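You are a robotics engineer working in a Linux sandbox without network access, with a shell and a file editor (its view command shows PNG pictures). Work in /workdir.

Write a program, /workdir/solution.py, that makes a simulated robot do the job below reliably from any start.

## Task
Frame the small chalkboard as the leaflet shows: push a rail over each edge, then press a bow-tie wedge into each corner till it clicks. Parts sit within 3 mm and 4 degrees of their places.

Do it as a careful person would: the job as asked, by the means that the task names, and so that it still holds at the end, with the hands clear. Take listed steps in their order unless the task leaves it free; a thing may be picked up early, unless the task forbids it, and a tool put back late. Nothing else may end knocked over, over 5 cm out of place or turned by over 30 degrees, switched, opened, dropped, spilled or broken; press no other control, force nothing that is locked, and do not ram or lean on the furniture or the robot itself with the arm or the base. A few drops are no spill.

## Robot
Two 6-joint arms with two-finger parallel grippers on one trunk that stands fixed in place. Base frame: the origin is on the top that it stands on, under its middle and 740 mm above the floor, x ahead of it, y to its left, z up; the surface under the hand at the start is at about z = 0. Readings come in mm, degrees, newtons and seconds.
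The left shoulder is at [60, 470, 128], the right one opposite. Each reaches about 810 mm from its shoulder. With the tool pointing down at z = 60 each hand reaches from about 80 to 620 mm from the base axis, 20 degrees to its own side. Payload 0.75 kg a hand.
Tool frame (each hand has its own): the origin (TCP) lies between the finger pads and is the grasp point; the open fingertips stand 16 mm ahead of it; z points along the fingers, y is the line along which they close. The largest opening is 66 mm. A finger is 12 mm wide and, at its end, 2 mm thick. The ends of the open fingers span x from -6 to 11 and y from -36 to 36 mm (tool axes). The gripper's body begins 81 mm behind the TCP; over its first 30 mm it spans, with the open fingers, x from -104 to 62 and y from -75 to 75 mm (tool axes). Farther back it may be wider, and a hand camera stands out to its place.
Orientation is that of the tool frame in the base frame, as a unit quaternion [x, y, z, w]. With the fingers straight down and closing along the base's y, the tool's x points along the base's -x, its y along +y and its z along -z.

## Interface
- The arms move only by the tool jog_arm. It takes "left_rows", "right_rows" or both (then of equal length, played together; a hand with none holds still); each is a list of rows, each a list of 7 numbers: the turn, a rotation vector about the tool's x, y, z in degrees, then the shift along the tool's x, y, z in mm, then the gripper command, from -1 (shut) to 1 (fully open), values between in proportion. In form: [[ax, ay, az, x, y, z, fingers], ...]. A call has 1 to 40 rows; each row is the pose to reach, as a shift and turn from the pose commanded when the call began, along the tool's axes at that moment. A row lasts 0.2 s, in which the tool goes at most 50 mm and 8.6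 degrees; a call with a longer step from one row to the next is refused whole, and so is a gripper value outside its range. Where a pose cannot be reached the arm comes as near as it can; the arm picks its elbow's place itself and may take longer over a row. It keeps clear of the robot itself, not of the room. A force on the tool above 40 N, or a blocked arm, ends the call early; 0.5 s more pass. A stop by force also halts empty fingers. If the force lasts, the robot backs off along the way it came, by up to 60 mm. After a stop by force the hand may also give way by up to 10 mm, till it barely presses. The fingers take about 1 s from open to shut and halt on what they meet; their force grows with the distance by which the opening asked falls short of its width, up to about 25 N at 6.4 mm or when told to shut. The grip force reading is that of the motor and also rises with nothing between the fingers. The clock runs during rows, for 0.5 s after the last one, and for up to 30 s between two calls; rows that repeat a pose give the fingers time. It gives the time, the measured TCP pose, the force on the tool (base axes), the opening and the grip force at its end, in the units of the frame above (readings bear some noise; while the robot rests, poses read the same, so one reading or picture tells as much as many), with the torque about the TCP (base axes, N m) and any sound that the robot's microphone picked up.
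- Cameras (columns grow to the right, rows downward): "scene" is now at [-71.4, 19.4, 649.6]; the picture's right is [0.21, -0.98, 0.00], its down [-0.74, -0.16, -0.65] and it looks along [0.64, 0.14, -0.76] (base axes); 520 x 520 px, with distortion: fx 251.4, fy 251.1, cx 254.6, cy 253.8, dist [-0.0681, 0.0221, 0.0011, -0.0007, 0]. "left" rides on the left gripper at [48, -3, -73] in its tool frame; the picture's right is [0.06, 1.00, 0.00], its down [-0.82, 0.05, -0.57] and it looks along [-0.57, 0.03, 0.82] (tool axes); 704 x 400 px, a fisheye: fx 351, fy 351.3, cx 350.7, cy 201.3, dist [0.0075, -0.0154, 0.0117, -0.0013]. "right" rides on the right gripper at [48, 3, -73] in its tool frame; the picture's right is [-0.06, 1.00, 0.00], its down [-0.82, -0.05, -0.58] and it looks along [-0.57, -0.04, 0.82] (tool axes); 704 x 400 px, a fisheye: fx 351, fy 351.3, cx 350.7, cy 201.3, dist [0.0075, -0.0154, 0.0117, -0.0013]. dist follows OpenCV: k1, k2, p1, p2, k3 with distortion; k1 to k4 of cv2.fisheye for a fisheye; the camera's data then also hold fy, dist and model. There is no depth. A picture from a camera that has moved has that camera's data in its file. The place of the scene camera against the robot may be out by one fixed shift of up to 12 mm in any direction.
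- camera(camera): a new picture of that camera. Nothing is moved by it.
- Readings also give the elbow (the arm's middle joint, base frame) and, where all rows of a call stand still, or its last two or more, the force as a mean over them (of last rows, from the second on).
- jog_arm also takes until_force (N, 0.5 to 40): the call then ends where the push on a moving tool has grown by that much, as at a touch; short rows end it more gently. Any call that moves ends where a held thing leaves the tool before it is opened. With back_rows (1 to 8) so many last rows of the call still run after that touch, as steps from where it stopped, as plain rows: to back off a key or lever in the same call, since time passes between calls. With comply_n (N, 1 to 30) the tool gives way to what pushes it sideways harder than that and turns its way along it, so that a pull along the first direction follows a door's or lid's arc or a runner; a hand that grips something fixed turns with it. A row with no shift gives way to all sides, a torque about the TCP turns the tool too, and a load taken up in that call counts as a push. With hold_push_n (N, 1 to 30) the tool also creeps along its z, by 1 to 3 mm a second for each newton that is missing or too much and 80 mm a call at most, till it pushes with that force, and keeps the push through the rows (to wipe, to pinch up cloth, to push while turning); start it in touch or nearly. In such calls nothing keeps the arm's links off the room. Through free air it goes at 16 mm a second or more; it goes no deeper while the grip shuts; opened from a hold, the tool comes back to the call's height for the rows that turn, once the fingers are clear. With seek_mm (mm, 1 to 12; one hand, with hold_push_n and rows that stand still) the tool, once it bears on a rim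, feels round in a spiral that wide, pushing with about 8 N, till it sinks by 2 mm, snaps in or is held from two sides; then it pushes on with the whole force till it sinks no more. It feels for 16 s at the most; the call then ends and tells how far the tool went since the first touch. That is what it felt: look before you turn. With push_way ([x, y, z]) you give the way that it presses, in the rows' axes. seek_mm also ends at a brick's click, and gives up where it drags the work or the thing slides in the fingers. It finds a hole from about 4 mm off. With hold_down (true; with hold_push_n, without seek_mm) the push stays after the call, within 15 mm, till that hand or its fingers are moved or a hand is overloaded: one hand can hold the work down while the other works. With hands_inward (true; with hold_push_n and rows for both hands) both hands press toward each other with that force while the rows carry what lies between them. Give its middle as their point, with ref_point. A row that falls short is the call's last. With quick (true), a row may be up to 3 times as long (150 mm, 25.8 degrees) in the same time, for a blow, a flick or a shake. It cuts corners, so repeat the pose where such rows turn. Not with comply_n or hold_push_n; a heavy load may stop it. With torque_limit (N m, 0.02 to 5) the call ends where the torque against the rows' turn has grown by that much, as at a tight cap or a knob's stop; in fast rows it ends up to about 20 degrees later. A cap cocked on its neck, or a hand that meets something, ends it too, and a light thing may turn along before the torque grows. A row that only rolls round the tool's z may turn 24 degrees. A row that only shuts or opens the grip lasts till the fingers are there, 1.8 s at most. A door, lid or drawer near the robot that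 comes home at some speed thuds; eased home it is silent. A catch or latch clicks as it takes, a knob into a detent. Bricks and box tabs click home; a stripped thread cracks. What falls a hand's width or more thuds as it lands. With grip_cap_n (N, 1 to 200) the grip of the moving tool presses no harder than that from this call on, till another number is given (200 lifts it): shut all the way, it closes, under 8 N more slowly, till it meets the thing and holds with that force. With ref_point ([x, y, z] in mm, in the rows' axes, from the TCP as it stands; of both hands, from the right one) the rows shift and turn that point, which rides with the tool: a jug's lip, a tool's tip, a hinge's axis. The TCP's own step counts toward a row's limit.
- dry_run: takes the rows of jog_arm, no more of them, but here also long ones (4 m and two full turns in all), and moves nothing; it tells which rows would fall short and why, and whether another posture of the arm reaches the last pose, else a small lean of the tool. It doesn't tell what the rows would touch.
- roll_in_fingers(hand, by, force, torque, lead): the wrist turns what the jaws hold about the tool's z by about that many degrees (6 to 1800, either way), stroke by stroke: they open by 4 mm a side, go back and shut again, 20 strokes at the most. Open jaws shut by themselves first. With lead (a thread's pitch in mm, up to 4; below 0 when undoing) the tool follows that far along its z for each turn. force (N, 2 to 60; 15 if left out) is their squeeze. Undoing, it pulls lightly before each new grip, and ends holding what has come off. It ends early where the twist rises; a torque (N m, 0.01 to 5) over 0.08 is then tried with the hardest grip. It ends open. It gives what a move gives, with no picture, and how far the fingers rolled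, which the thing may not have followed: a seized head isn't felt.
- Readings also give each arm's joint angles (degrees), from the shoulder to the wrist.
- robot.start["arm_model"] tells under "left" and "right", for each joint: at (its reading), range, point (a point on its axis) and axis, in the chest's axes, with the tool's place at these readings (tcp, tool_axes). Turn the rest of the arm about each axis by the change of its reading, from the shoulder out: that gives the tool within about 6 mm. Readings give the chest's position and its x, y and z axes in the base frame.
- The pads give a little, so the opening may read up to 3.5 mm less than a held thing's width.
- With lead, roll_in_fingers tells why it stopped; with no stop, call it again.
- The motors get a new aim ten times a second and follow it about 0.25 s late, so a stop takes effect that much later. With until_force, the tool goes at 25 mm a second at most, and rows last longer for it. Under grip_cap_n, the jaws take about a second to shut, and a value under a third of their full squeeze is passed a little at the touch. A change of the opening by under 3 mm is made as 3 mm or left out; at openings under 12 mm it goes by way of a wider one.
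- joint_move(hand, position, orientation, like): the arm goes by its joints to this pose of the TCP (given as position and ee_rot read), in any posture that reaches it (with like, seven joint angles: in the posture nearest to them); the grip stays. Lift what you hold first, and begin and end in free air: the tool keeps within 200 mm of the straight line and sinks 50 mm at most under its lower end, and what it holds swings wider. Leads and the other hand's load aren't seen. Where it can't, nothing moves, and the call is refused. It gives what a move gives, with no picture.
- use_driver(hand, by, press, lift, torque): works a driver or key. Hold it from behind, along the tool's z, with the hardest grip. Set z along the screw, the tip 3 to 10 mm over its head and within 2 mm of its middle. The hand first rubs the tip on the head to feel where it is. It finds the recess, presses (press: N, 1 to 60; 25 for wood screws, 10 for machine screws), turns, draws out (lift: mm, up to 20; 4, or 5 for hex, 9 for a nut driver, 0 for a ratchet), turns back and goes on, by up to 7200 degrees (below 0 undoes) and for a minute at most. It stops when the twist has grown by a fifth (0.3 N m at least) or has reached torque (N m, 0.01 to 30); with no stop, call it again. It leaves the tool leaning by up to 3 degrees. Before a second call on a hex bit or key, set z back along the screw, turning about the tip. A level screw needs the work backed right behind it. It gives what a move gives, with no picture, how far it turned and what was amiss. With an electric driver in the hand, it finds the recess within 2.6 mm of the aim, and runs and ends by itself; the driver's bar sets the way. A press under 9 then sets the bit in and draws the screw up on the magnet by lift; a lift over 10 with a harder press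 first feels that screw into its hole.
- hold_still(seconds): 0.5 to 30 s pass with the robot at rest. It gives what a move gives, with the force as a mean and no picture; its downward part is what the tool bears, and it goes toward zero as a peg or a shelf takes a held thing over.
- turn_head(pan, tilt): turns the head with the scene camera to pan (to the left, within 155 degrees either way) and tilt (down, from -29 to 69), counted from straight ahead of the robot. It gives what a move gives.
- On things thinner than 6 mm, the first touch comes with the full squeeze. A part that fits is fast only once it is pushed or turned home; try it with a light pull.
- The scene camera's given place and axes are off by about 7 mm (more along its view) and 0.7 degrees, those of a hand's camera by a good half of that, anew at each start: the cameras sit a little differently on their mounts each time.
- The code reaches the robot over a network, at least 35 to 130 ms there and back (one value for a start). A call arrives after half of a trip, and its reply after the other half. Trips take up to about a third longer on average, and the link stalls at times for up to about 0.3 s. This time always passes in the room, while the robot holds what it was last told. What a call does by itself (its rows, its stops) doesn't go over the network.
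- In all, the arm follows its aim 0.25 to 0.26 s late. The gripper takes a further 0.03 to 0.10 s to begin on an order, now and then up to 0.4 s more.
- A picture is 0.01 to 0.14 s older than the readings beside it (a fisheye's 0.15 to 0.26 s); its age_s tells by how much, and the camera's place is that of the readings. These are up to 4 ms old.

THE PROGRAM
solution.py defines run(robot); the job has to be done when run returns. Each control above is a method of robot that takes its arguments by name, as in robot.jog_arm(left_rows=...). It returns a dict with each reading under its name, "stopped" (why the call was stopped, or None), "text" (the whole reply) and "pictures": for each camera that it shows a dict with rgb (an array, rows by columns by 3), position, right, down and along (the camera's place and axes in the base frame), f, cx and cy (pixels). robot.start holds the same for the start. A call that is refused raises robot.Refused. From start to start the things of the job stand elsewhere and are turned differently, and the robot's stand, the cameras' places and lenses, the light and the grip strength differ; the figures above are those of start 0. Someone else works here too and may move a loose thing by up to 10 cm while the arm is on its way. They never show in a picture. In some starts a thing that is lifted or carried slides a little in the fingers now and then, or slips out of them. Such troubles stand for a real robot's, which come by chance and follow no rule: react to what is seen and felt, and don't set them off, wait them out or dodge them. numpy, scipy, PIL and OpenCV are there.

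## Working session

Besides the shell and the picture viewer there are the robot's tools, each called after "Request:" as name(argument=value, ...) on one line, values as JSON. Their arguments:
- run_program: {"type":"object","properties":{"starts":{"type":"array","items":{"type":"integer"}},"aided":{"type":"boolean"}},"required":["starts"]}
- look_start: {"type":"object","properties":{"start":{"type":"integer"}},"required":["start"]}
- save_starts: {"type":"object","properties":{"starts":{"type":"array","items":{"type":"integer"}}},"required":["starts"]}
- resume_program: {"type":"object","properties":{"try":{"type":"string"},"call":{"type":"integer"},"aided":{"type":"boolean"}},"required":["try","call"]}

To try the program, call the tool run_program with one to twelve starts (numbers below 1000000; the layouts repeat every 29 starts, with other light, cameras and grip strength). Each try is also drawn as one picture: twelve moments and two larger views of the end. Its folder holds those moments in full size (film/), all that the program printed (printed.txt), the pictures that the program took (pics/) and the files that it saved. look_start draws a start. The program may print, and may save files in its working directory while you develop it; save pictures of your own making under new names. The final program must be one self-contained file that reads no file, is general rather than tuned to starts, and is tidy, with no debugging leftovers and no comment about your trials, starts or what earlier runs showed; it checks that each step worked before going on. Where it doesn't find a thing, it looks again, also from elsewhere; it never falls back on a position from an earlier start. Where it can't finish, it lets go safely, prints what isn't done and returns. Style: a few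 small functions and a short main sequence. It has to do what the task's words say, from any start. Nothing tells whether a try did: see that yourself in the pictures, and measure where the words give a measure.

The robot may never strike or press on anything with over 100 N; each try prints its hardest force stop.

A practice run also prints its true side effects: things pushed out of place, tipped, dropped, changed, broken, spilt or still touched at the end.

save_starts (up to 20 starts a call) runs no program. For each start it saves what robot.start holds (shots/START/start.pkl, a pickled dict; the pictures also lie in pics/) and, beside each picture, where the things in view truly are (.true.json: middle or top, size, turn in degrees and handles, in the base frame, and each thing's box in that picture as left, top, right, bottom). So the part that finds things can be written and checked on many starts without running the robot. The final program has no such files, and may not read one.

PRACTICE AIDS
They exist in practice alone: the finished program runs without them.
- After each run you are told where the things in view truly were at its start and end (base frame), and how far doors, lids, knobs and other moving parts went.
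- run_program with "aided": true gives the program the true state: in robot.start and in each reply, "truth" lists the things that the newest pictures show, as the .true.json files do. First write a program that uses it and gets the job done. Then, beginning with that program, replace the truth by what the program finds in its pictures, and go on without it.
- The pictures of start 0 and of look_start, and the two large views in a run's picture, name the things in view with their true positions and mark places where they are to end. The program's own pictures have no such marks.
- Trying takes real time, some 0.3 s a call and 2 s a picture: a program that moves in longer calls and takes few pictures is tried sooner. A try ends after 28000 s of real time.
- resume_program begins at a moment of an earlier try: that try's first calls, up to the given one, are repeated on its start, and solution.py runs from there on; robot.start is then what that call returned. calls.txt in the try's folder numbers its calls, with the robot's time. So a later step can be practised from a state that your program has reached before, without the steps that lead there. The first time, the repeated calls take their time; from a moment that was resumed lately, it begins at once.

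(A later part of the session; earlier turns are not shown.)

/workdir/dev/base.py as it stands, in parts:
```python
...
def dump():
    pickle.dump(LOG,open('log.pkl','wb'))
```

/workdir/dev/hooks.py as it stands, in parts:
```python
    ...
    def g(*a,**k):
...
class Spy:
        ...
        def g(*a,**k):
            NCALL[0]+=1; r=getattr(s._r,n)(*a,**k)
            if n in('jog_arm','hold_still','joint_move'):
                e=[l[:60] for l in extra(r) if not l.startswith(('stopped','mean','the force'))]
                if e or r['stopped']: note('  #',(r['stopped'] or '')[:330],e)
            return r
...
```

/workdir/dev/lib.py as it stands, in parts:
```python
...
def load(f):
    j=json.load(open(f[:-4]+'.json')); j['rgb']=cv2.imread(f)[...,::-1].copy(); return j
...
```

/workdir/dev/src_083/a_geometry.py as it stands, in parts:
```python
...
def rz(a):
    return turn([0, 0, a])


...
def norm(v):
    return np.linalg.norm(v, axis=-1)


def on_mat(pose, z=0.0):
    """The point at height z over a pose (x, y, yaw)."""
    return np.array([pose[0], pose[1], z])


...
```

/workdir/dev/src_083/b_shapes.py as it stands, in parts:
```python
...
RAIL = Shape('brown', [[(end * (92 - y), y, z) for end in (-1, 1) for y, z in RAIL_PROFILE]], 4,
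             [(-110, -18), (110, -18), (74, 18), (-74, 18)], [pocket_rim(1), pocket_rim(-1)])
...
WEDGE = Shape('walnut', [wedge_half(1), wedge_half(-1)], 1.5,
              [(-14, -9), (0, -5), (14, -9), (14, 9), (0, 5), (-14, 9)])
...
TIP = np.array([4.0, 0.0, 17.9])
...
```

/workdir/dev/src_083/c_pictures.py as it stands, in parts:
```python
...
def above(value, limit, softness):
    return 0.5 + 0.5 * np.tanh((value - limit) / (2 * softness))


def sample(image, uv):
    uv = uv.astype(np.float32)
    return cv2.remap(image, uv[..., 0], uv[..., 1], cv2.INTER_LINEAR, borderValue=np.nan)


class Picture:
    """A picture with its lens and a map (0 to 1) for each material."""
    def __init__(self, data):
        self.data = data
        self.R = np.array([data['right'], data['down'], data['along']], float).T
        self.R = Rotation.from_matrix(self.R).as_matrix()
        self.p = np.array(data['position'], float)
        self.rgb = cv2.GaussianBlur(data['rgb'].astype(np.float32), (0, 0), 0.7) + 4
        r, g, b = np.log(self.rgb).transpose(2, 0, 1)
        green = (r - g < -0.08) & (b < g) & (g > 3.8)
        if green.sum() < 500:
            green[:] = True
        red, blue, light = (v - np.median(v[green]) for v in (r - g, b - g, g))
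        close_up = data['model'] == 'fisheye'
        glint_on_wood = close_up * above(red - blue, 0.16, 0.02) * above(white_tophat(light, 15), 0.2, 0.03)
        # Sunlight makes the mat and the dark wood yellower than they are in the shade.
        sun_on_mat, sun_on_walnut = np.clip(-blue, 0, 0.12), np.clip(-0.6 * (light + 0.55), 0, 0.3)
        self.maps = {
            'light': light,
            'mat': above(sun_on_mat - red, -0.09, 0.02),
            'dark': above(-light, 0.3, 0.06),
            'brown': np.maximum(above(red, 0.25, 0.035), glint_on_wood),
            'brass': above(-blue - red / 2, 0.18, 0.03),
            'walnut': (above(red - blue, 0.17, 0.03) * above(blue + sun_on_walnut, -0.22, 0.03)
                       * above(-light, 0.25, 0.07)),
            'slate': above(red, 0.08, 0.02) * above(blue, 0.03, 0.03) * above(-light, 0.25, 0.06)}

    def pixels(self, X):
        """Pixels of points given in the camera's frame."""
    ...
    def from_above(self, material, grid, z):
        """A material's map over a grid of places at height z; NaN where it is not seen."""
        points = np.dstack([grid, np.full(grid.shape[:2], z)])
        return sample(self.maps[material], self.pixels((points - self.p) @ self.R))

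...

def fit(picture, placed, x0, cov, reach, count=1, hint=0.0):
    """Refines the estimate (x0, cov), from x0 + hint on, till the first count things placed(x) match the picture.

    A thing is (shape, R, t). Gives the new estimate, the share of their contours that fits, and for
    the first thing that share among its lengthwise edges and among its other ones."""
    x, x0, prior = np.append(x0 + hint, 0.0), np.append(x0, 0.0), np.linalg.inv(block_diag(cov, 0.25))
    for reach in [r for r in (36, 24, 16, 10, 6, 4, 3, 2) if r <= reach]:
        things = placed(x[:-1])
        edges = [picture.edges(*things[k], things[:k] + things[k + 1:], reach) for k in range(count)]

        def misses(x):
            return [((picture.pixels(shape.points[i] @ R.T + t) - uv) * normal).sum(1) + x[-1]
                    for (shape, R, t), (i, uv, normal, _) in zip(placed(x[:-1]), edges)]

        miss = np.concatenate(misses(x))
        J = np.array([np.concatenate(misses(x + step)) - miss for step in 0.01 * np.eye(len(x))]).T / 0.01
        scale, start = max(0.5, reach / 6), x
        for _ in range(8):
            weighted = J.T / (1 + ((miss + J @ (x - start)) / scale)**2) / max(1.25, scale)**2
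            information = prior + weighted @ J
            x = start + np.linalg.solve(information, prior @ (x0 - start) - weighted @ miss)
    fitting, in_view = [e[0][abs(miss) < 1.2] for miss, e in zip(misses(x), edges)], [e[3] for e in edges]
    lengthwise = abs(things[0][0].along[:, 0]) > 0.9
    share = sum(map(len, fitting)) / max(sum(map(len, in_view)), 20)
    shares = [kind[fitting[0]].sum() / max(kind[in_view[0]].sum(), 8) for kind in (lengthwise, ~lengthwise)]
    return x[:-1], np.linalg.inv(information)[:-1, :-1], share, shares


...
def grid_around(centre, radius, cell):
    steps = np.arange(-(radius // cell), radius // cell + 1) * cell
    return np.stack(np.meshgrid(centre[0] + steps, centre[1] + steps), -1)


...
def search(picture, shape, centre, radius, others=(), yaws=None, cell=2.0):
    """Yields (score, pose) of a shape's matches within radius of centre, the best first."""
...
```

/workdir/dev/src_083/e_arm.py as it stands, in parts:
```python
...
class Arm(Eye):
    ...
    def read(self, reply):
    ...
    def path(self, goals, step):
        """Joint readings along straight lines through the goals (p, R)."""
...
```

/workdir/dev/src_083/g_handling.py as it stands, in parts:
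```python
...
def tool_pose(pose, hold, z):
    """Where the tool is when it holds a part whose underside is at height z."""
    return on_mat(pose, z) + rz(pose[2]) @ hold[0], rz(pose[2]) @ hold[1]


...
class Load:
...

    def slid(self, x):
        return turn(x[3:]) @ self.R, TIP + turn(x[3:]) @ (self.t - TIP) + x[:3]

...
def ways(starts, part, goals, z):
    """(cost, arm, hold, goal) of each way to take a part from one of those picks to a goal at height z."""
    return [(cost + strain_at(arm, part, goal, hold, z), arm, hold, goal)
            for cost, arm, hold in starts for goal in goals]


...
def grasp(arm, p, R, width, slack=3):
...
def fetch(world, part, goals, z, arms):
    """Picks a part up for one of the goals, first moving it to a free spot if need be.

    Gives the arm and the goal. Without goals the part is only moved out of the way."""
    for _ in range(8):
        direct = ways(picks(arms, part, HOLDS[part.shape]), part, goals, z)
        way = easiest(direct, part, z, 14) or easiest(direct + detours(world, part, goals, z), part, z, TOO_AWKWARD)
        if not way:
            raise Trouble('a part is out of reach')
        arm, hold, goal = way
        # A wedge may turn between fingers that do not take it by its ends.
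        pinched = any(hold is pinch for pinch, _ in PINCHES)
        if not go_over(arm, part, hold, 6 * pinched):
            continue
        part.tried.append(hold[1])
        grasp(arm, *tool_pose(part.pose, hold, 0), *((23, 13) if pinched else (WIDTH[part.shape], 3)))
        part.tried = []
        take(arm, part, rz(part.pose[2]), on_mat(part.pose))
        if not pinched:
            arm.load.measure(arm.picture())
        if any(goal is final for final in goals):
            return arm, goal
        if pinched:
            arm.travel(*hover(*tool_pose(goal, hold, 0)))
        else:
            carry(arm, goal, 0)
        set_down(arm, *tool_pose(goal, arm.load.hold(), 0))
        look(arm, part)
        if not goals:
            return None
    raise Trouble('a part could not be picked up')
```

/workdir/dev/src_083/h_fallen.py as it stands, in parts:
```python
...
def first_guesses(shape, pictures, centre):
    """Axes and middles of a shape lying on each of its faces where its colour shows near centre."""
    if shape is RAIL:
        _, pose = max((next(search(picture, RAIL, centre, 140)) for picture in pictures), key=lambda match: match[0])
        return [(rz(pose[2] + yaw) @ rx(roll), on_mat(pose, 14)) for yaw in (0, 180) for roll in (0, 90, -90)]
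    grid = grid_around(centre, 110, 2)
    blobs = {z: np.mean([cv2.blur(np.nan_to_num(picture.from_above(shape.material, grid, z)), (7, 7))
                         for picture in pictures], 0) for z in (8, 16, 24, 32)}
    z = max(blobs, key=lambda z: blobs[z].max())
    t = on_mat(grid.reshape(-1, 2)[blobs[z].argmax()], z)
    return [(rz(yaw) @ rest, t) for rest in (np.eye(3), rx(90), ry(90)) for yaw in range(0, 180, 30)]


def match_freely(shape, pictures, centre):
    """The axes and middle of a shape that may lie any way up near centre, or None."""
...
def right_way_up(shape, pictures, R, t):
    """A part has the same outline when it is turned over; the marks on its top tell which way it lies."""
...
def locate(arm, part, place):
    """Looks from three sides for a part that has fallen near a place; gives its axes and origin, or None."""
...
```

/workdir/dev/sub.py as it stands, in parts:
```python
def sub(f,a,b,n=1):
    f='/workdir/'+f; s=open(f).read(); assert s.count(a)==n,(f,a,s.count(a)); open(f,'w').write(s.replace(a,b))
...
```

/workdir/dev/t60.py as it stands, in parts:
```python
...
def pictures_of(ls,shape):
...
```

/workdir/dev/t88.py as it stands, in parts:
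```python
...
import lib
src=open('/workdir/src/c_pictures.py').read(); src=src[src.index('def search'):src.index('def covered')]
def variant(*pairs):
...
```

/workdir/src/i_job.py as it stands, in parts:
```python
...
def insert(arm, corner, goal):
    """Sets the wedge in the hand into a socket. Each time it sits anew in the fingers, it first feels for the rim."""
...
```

```bash
cd /workdir; python - <<'E'
import sys; sys.path.insert(0,'dev')
from sub import *
sub('src/h_fallen.py','''    grid = grid_around(centre, 110, 2)
    blobs = {z: np.mean([cv2.blur(np.nan_to_num(picture.from_above(shape.material, grid, z)), (7, 7))
                         for picture in pictures], 0) for z in (8, 16, 24, 32)}
''','''    grid, blobs = grid_around(centre, 110, 2), {}
    for z in 8, 16, 24, 32:
        colour = np.mean([np.nan_to_num(picture.from_above(shape.material, grid, z)) for picture in pictures], 0)
        # A wedge is a small spot, unlike the dark edge of a table.
        blobs[z] = cv2.blur(colour, (7, 7)) - 2 * cv2.blur(colour, (35, 35)) - norm(grid - centre[:2]) / 1000
''')
sub('src/g_handling.py','''    def slid(self, x):
''','''    def overhang(self):
        """How far the part's underside lies below the fingertips."""
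        up = self.arm.pose()[1][2]
        return up @ (TIP - self.t) - 5 * abs(up[0])

    def slid(self, x):
''')
sub('src/g_handling.py','''    for _ in range(8):
        direct = ways(''','''    higher = 0
    for _ in range(8):
        direct = ways(''')
sub('src/g_handling.py','''grasp(arm, *tool_pose(part.pose, hold, 0), *((23, 13)''','''grasp(arm, *tool_pose(part.pose, hold, higher), *((23, 13)''')
sub('src/g_handling.py','''        if any(goal is final for final in goals):
            return arm, goal
''','''        if any(goal is final for final in goals):
            if part.shape is RAIL or higher or arm.load.overhang() > 3:
                return arm, goal
            # Held so low, a wedge could not enter its socket before the fingertips meet the rails.
            higher, goal = 4.5 - arm.load.overhang(), part.pose
''')
E
cd dev; cat > t113.py <<'E'
from t60 import *
E=pickle.load(open('locates2.pkl','rb')); n=0
for run,call,sh,pose,ls in E:
    if sh!='W' or len(ls)<2: continue
    W,Ps=pictures_of(ls,WEDGE)
    T=open(f'/workdir/runs/{run}/trace.txt').read(); m=re.search(r'^\s*%d\s+locate \w+ W\[[^\]]*\] \[([^\]]*)\]'%call,T,re.M)
    c=np.array(m.group(1).split(),float) if m else pose
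    r=match_freely(WEDGE,Ps,on_mat(c,15))
    m=re.search(r'^\s*%d\s+locate.*?-> (.*?)\n'%call,T,re.M|re.S).group(1)
    m=re.search(r'\], \[([^\]]*)\]\], array\(\[([^\]]*)\]',m)
    was=m and (np.array(m.group(1).split(','),float),np.array(m.group(2).split(','),float))
    now=None
    if r: R=right_way_up(WEDGE,Ps,*r); now=(R[2],r[1]-R@WEDGE.middle)
    n+=1
    if bool(was)!=bool(now) or was and (norm(was[1]-now[1])>3 or abs(was[0][2]-now[0][2])>.15): print(run,call,c[:2].round(),'was',was and (was[0].round(1),was[1].round()),'now',now and (now[0].round(1),now[1].round()),flush=True)
print(n)
E
time python t113.py 2>&1 | sed 's/array//g' | cut -c1-170
```

```text
055_start27 512 [457. 211.] was (([-0. , -0.5,  0.9]), ([460., 216.,  22.])) now (([-0.1, -1. ,  0.1]), ([462., 217.,  24.]))
060_start45 352 [257.  73.] was (([-0.,  1.,  0.]), ([247., 101.,  30.])) now (([0. , 1. , 0.1]), ([258., 108.,  31.]))
064_start36 319 [271.  38.] was (([-0.1,  0.9,  0.5]), ([274.,  38.,  27.])) now (([ 0. , -0.2,  1. ]), ([277.,  43.,  22.]))
064_start36 451 [249.  97.] was None now (([-0.6,  0.7,  0.4]), ([256.,  28.,  20.]))
064_start36 829 [456. 217.] was (([ 0.1, -0.4,  0.9]), ([461., 218.,  14.])) now (([ 0. ,  0.4, -0.9]), ([457., 214.,  28.]))
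064_start38 213 [263. -44.] was (([-0.1, -0.8,  0.5]), ([255., -51.,   6.])) now (([-0.1,  0.9, -0.5]), ([265., -45.,  13.]))
064_start39 413 [167. -44.] was (([ 0.1,  1. , -0.2]), ([158., -44.,   9.])) now (([ 0.1, -1. ,  0.2]), ([171., -43.,   6.]))
064_start46 1101 [271. 218.] was (([-0.1,  0.7,  0.7]), ([267., 220.,  18.])) now (([-0. , -0.4,  0.9]), ([273., 215.,  15.]))
065_start54 448 [269.  39.] was (([-0. , -0.7,  0.7]), ([265.,  32.,  19.])) now (([0. , 1. , 0.1]), ([263.,  30.,  23.]))
067_start74 277 [270.  34.] was (([ 0. , -0.4,  0.9]), ([277.,  53.,  25.])) now (([-0.1, -0.1,  1. ]), ([274.,  51.,  22.]))
067_start74 300 [278.  51.] was (([-0.1, -0.3,  0.9]), ([275.,  51.,  23.])) now (([-0.1,  0.1,  1. ]), ([272.,  49.,  22.]))
067_start74 517 [198. -44.] was (([ 0. ,  0.2, -1. ]), ([234.,  -3.,  13.])) now (([-0. ,  0.9, -0.5]), ([230.,   4.,  11.]))
067_start76 405 [458.  41.] was (([-0. ,  1. , -0.2]), ([493., -24.,  10.])) now (([-0.2,  1. ,  0.2]), ([481., -19.,   7.]))
072_start101 401 [262. 371.] was (([0., 1., 0.]), ([258., 363.,   9.])) now (([-0. ,  1. , -0.1]), ([265., 375.,   9.]))
072_start101 454 [261. 371.] was (([0., 1., 0.]), ([258., 365.,   9.])) now (([-0.,  1., -0.]), ([265., 377.,   8.]))
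072_start101 504 [262. 372.] was (([0., 1., 0.]), ([259., 364.,   9.])) now (([-0., -1., -0.]), ([266., 376.,   8.]))
072_start101 558 [262. 371.] was (([0., 1., 0.]), ([258., 364.,   9.])) now (([-0. , -1. , -0.1]), ([266., 376.,   8.]))
072_start105 620 [283. 212.] was (([0., 0., 1.]), ([288., 212.,  21.])) now (([-0.2, -0.8,  0.5]), ([291., 207.,  23.]))
072_start106 839 [173. 210.] was (([-0.1, -0.2,  1. ]), ([173., 205.,  22.])) now (([ 0.1, -0.8,  0.6]), ([176., 204.,  22.]))
082_start122 184 [266. 129.] was None now (([-0.3, -0.5,  0.8]), ([288., 251.,  16.]))
082_start124 392 [264.  32.] was (([ 0. , -0.4,  0.9]), ([267.,  30.,  17.])) now (([ 0.1, -0.7,  0.7]), ([268.,  31.,  20.]))
083_start148 1206 [219. 259.] was (([0. , 0.5, 0.9]), ([213., 255.,  22.])) now (([ 0.1, -0.1,  1. ]), ([215., 251.,  21.]))
083_start156 618 [448. 218.] was (([-0.1,  0.2,  1. ]), ([445., 216.,  17.])) now (([0.1, 0.7, 0.7]), ([450., 220.,  20.]))
084_start162 450 [450.  35.] was (([-0. ,  0.6,  0.8]), ([445.,  41.,  20.])) now (([0. , 0.5, 0.9]), ([440.,  47.,  19.]))
084_start170 581 [536. 486.] was (([0.1, 0.7, 0.7]), ([586., 564.,   0.])) now (([-0. ,  0.2,  1. ]), ([536., 486.,   2.]))
084_start170 602 [536. 486.] was (([ 0.1, -0.7, -0.7]), ([588., 573.,  11.])) now (([ 0. , -0.2,  1. ]), ([536., 486.,   3.]))
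084_start170 622 [536. 486.] was (([-0.1, -0.7,  0.7]), ([587., 563.,   1.])) now (([-0. , -0.2,  1. ]), ([536., 486.,   2.]))
084_start170 642 [536. 486.] was (([-0.1, -0.7,  0.7]), ([588., 563.,   2.])) now (([-0. , -0.2,  1. ]), ([537., 486.,   2.]))
084_start170 663 [536. 486.] was (([-0.1, -0.7,  0.7]), ([590., 564.,   0.])) now (([-0. , -0.2,  1. ]), ([536., 486.,   3.]))
084_start170 685 [536. 486.] was (([ 0.1, -0.7, -0.7]), ([586., 574.,  10.])) now (([-0. , -0.2,  1. ]), ([536., 486.,   2.]))
084_start170 705 [536. 486.] was (([0.1, 0.7, 0.7]), ([588., 563.,   1.])) now (([-0. , -0.3,  1. ]), ([537., 486.,   3.]))
084_start170 726 [536. 486.] was (([-0.2, -0.7,  0.7]), ([588., 564.,   1.])) now (([ 0. , -0.2,  1. ]), ([536., 486.,   3.]))
084_start170 748 [536. 486.] was (([-0.1, -0.7,  0.7]), ([588., 564.,   0.])) now (([-0. , -0.2,  1. ]), ([537., 486.,   3.]))
084_start170 771 [536. 486.] was (([-0.1, -0.7,  0.7]), ([589., 563.,   1.])) now (([-0. ,  0.2,  1. ]), ([536., 486.,   3.]))
084_start170 791 [536. 486.] was (([ 0.1, -0.7, -0.7]), ([587., 574.,  10.])) now (([-0. , -0.2,  1. ]), ([536., 486.,   3.]))
225
real	3m48.076s
user	3m47.287s
sys	0m0.870s
```

```bash
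cd /workdir/dev; cat > t114.py <<'E'
import sys
from t60 import *
import lib,t60
mode=sys.argv[1]
src=open('/workdir/src/c_pictures.py').read()
if 'nosun' in mode:
    src=src.replace("np.clip(-0.6 * (light + 0.55), 0, 0.3)","0*light")
    exec(src.split('def fit(')[0],lib.__dict__)
if 'oldblob' in mode:
    exec(open('/workdir/dev/src_083/h_fallen.py').read(),lib.__dict__)
E=pickle.load(open('locates2.pkl','rb')); out={}
for run,call,sh,pose,ls in E:
    if sh!='W' or len(ls)<2: continue
    W,Ps=pictures_of(ls,WEDGE)
    T=open(f'/workdir/runs/{run}/trace.txt').read(); m=re.search(r'^\s*%d\s+locate \w+ W\[[^\]]*\] \[([^\]]*)\]'%call,T,re.M)
    c=np.array(m.group(1).split(),float) if m else pose
    r=lib.match_freely(WEDGE,Ps,on_mat(c,15))
    m=re.search(r'^\s*%d\s+locate.*?-> (.*?)\n'%call,T,re.M|re.S).group(1)
    m=re.search(r'\[\[([^\]]*)\], \[([^\]]*)\], \[([^\]]*)\]\], array\(\[([^\]]*)\]',m)
    was=None
    if m: Rw=np.array([g.split(',') for g in m.groups()[:3]],float); was=(Rw,np.array(m.group(4).split(','),float)+Rw@WEDGE.middle)
    out[run,call]=(was,r and (lib.right_way_up(WEDGE,Ps,*r),r[1]))
pickle.dump(out,open(f'loc_{mode}.pkl','wb'))
E
(OMP_NUM_THREADS=1 python t114.py nosun & OMP_NUM_THREADS=1 python t114.py sun; wait; OMP_NUM_THREADS=1 python t114.py nosun_oldblob) 2>&1 | tail -5
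```

```text
(no output)
```

```bash
cd /workdir/dev; cat > t115.py <<'E'
from lib import *
M={m:pickle.load(open(f'loc_{m}.pkl','rb')) for m in('nosun_oldblob','nosun','sun')}
def diff(a,b):
    if not a or not b: return bool(a)!=bool(b)
    return norm(a[1]-b[1])>2.5 or abs(abs(a[0][2,2])-abs(b[0][2,2]))>.15
f=lambda a:'None' if not a else '%s z%.2f'%(a[1].round().astype(int),a[0][2,2])
for m in M: print(m,sum(diff(*v) for k,v in M[m].items() if k[0]<'078'),sum(diff(*v) for k,v in M[m].items() if k[0]>'078'))
for k in M['sun']:
    w=M['sun'][k][0]; r=[M[m][k][1] for m in M]
    if (diff(r[0],r[1]) or diff(r[1],r[2])) and '170' not in k[0]: print(k[0][:3],k[0][9:],k[1],'was',f(w),'| old',f(r[0]),'| nosun',f(r[1]),'| sun',f(r[2]))
k=('084_start170',581); print([f(M[m][k][1]) for m in M])
E
python t115.py
```

```text
nosun_oldblob 3 12
nosun 3 12
sun 9 14
055 27 512 was [458 213  28] z0.88 | old [458 213  28] z0.53 | nosun [457 213  28] z0.72 | sun [457 213  25] z0.11
060 85 883 was [284 220  25] z0.78 | old [285 220  24] z0.37 | nosun [285 220  24] z0.39 | sun [284 220  25] z0.86
064 36 319 was [278  42  30] z0.48 | old [278  43  31] z-0.52 | nosun [278  43  31] z-0.52 | sun [277  42  29] z0.98
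064 36 451 was None | old None | nosun None | sun [261  32  22] z0.36
064 46 1101 was [271 216  22] z0.67 | old [271 216  23] z-0.62 | nosun [271 216  23] z-0.62 | sun [271 217  22] z0.93
065 52 756 was [198 -43   5] z0.99 | old None | nosun None | sun [198 -44   4] z0.99
065 54 448 was [268  35  24] z0.72 | old [268  35  25] z0.67 | nosun [268  35  25] z0.67 | sun [268  35  23] z0.10
067 74 277 was [274  52  31] z0.91 | old [275  51  32] z0.87 | nosun [275  51  32] z0.87 | sun [273  51  29] z0.99
067 74 300 was [273  50  30] z0.94 | old [274  51  31] z0.91 | nosun [274  51  31] z0.91 | sun [272  50  29] z0.99
067 74 517 was [233  -1   6] z-0.97 | old [233  -1   7] z-0.95 | nosun [233  -1   7] z-0.95 | sun [234  -1   8] z-0.49
072 105 620 was [288 212  28] z1.00 | old [288 212  29] z0.99 | nosun [288 212  29] z0.99 | sun [287 212  27] z0.51
072 106 839 was [172 206  29] z0.96 | old [173 206  29] z0.89 | nosun [173 206  29] z0.89 | sun [172 208  27] z0.62
082 122 184 was None | old None | nosun None | sun [288 256  22] z0.82
['[536 484  10] z0.97', '[536 484  10] z0.97', '[536 485   9] z0.97']
```

```bash
cd /workdir/dev; cat > t116.py <<'E'
from lib import *
out=[]
top=np.array([(x,y,14) for x in(-12,-10,-8,-6,6,8,10,12) for y in(-4,-2,0,2,4)],float)
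ringp=np.array([(x,y,9) for x in range(-24,25,2) for y in range(-18,19,2) if abs(x)>19 or abs(y)>14 or (abs(y)>10 and abs(x)<6)],float)
for d in sorted(glob.glob('/workdir/runs/0[678]*_start*')):
    if not os.path.exists(d+'/log.pkl') or d[14:17]<'064': continue
    for l in pickle.load(open(d+'/log.pkl','rb')):
        if l['tag']!='look' or 'parts1' not in l or l['parts1'][0][0]!='W': continue
        data=dict(l['data']); data['rgb']=cv2.imdecode(data['png'],1)[...,::-1].copy()
        P=Picture.__new__(Picture); P.data=data; P.p,P.R=l['cam']
        rgb=cv2.GaussianBlur(data['rgb'].astype(np.float32),(0,0),.7)+4; r,g,b=np.log(rgb).transpose(2,0,1)
        green=(r-g<-.08)&(b<g)&(g>3.8)
        if green.sum()<500: green[:]=True
        F=np.dstack([v-np.median(v[green][::7]) for v in(r-g,b-g,g)])
        _,slot,z=l['parts1'][0]; pose=l['x1'][slot]
        at=lambda pts:sample(F,P.pixels((pts@rz(pose[2]).T+on_mat(pose,z)-P.p)@P.R)[None])[0]
        out.append((d[14:17],d[23:],l['call'],z,at(top),at(ringp) if z else None))
pickle.dump(out,open('walnut.pkl','wb')); print(len(out))
E
time python t116.py
cat > t117.py <<'E'
from lib import *
D=pickle.load(open('walnut.pkl','rb'))
def wal(F,cap):
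    red,blue,light=F.T; s=np.clip(-.6*(light+.55),0,cap)
    return np.nanmean(above(red-blue,.17,.03)*above(blue+s,-.22,.03)*above(-light,.25,.07))
caps=(0,.05,.1,.15,.3)
T=np.array([[wal(d[4],c) for c in caps] for d in D]); Rg=np.array([[wal(d[5],c) for c in caps] for d in D if d[3]])
print('top<.5',(T<.5).sum(0),'top<.8',(T<.8).sum(0),len(T)); print('ring>.1',(Rg>.1).sum(0),'ring>.25',(Rg>.25).sum(0),len(Rg))
for d,t in zip(D,T):
    if t[0]<.6 and t[-1]>t[0]+.15: print(d[:4],t,np.nanmedian(d[4],0))
E
python t117.py 2>&1 | grep -v -i warn | head -40
```

```text
1774
top<.5 [23 23 23 23 23] top<.8 [73 72 72 72 72] 1774
ring>.1 [106 124 131 133 140] ring>.25 [2 3 4 4 4] 522
real	0m12.004s
user	0m11.157s
sys	0m0.850s
```

```bash
cd /workdir; python - <<'E'
import sys; sys.path.insert(0,'dev')
from sub import *
sub('src/c_pictures.py','''        # Sunlight makes the mat and the dark wood yellower than they are in the shade.
        sun_on_mat, sun_on_walnut = np.clip(-blue, 0, 0.12), np.clip(-0.6 * (light + 0.55), 0, 0.3)
''','''        # Sunlight makes the mat yellower than it is in the shade, and from afar the dark wood too.
        sun_on_mat = np.clip(-blue, 0, 0.12)
        sun_on_walnut = 0 if close_up else np.clip(-0.6 * (light + 0.55), 0, 0.3)
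''')
E
cp -r src dev/src_085; ./build.sh dev/hooks.py
```

```text
1831 solution.py
undefined LAST in measure
undefined ENDFIT in measure
undefined LAST in ms
undefined LAST in lm
undefined SNAP in unsnap
```

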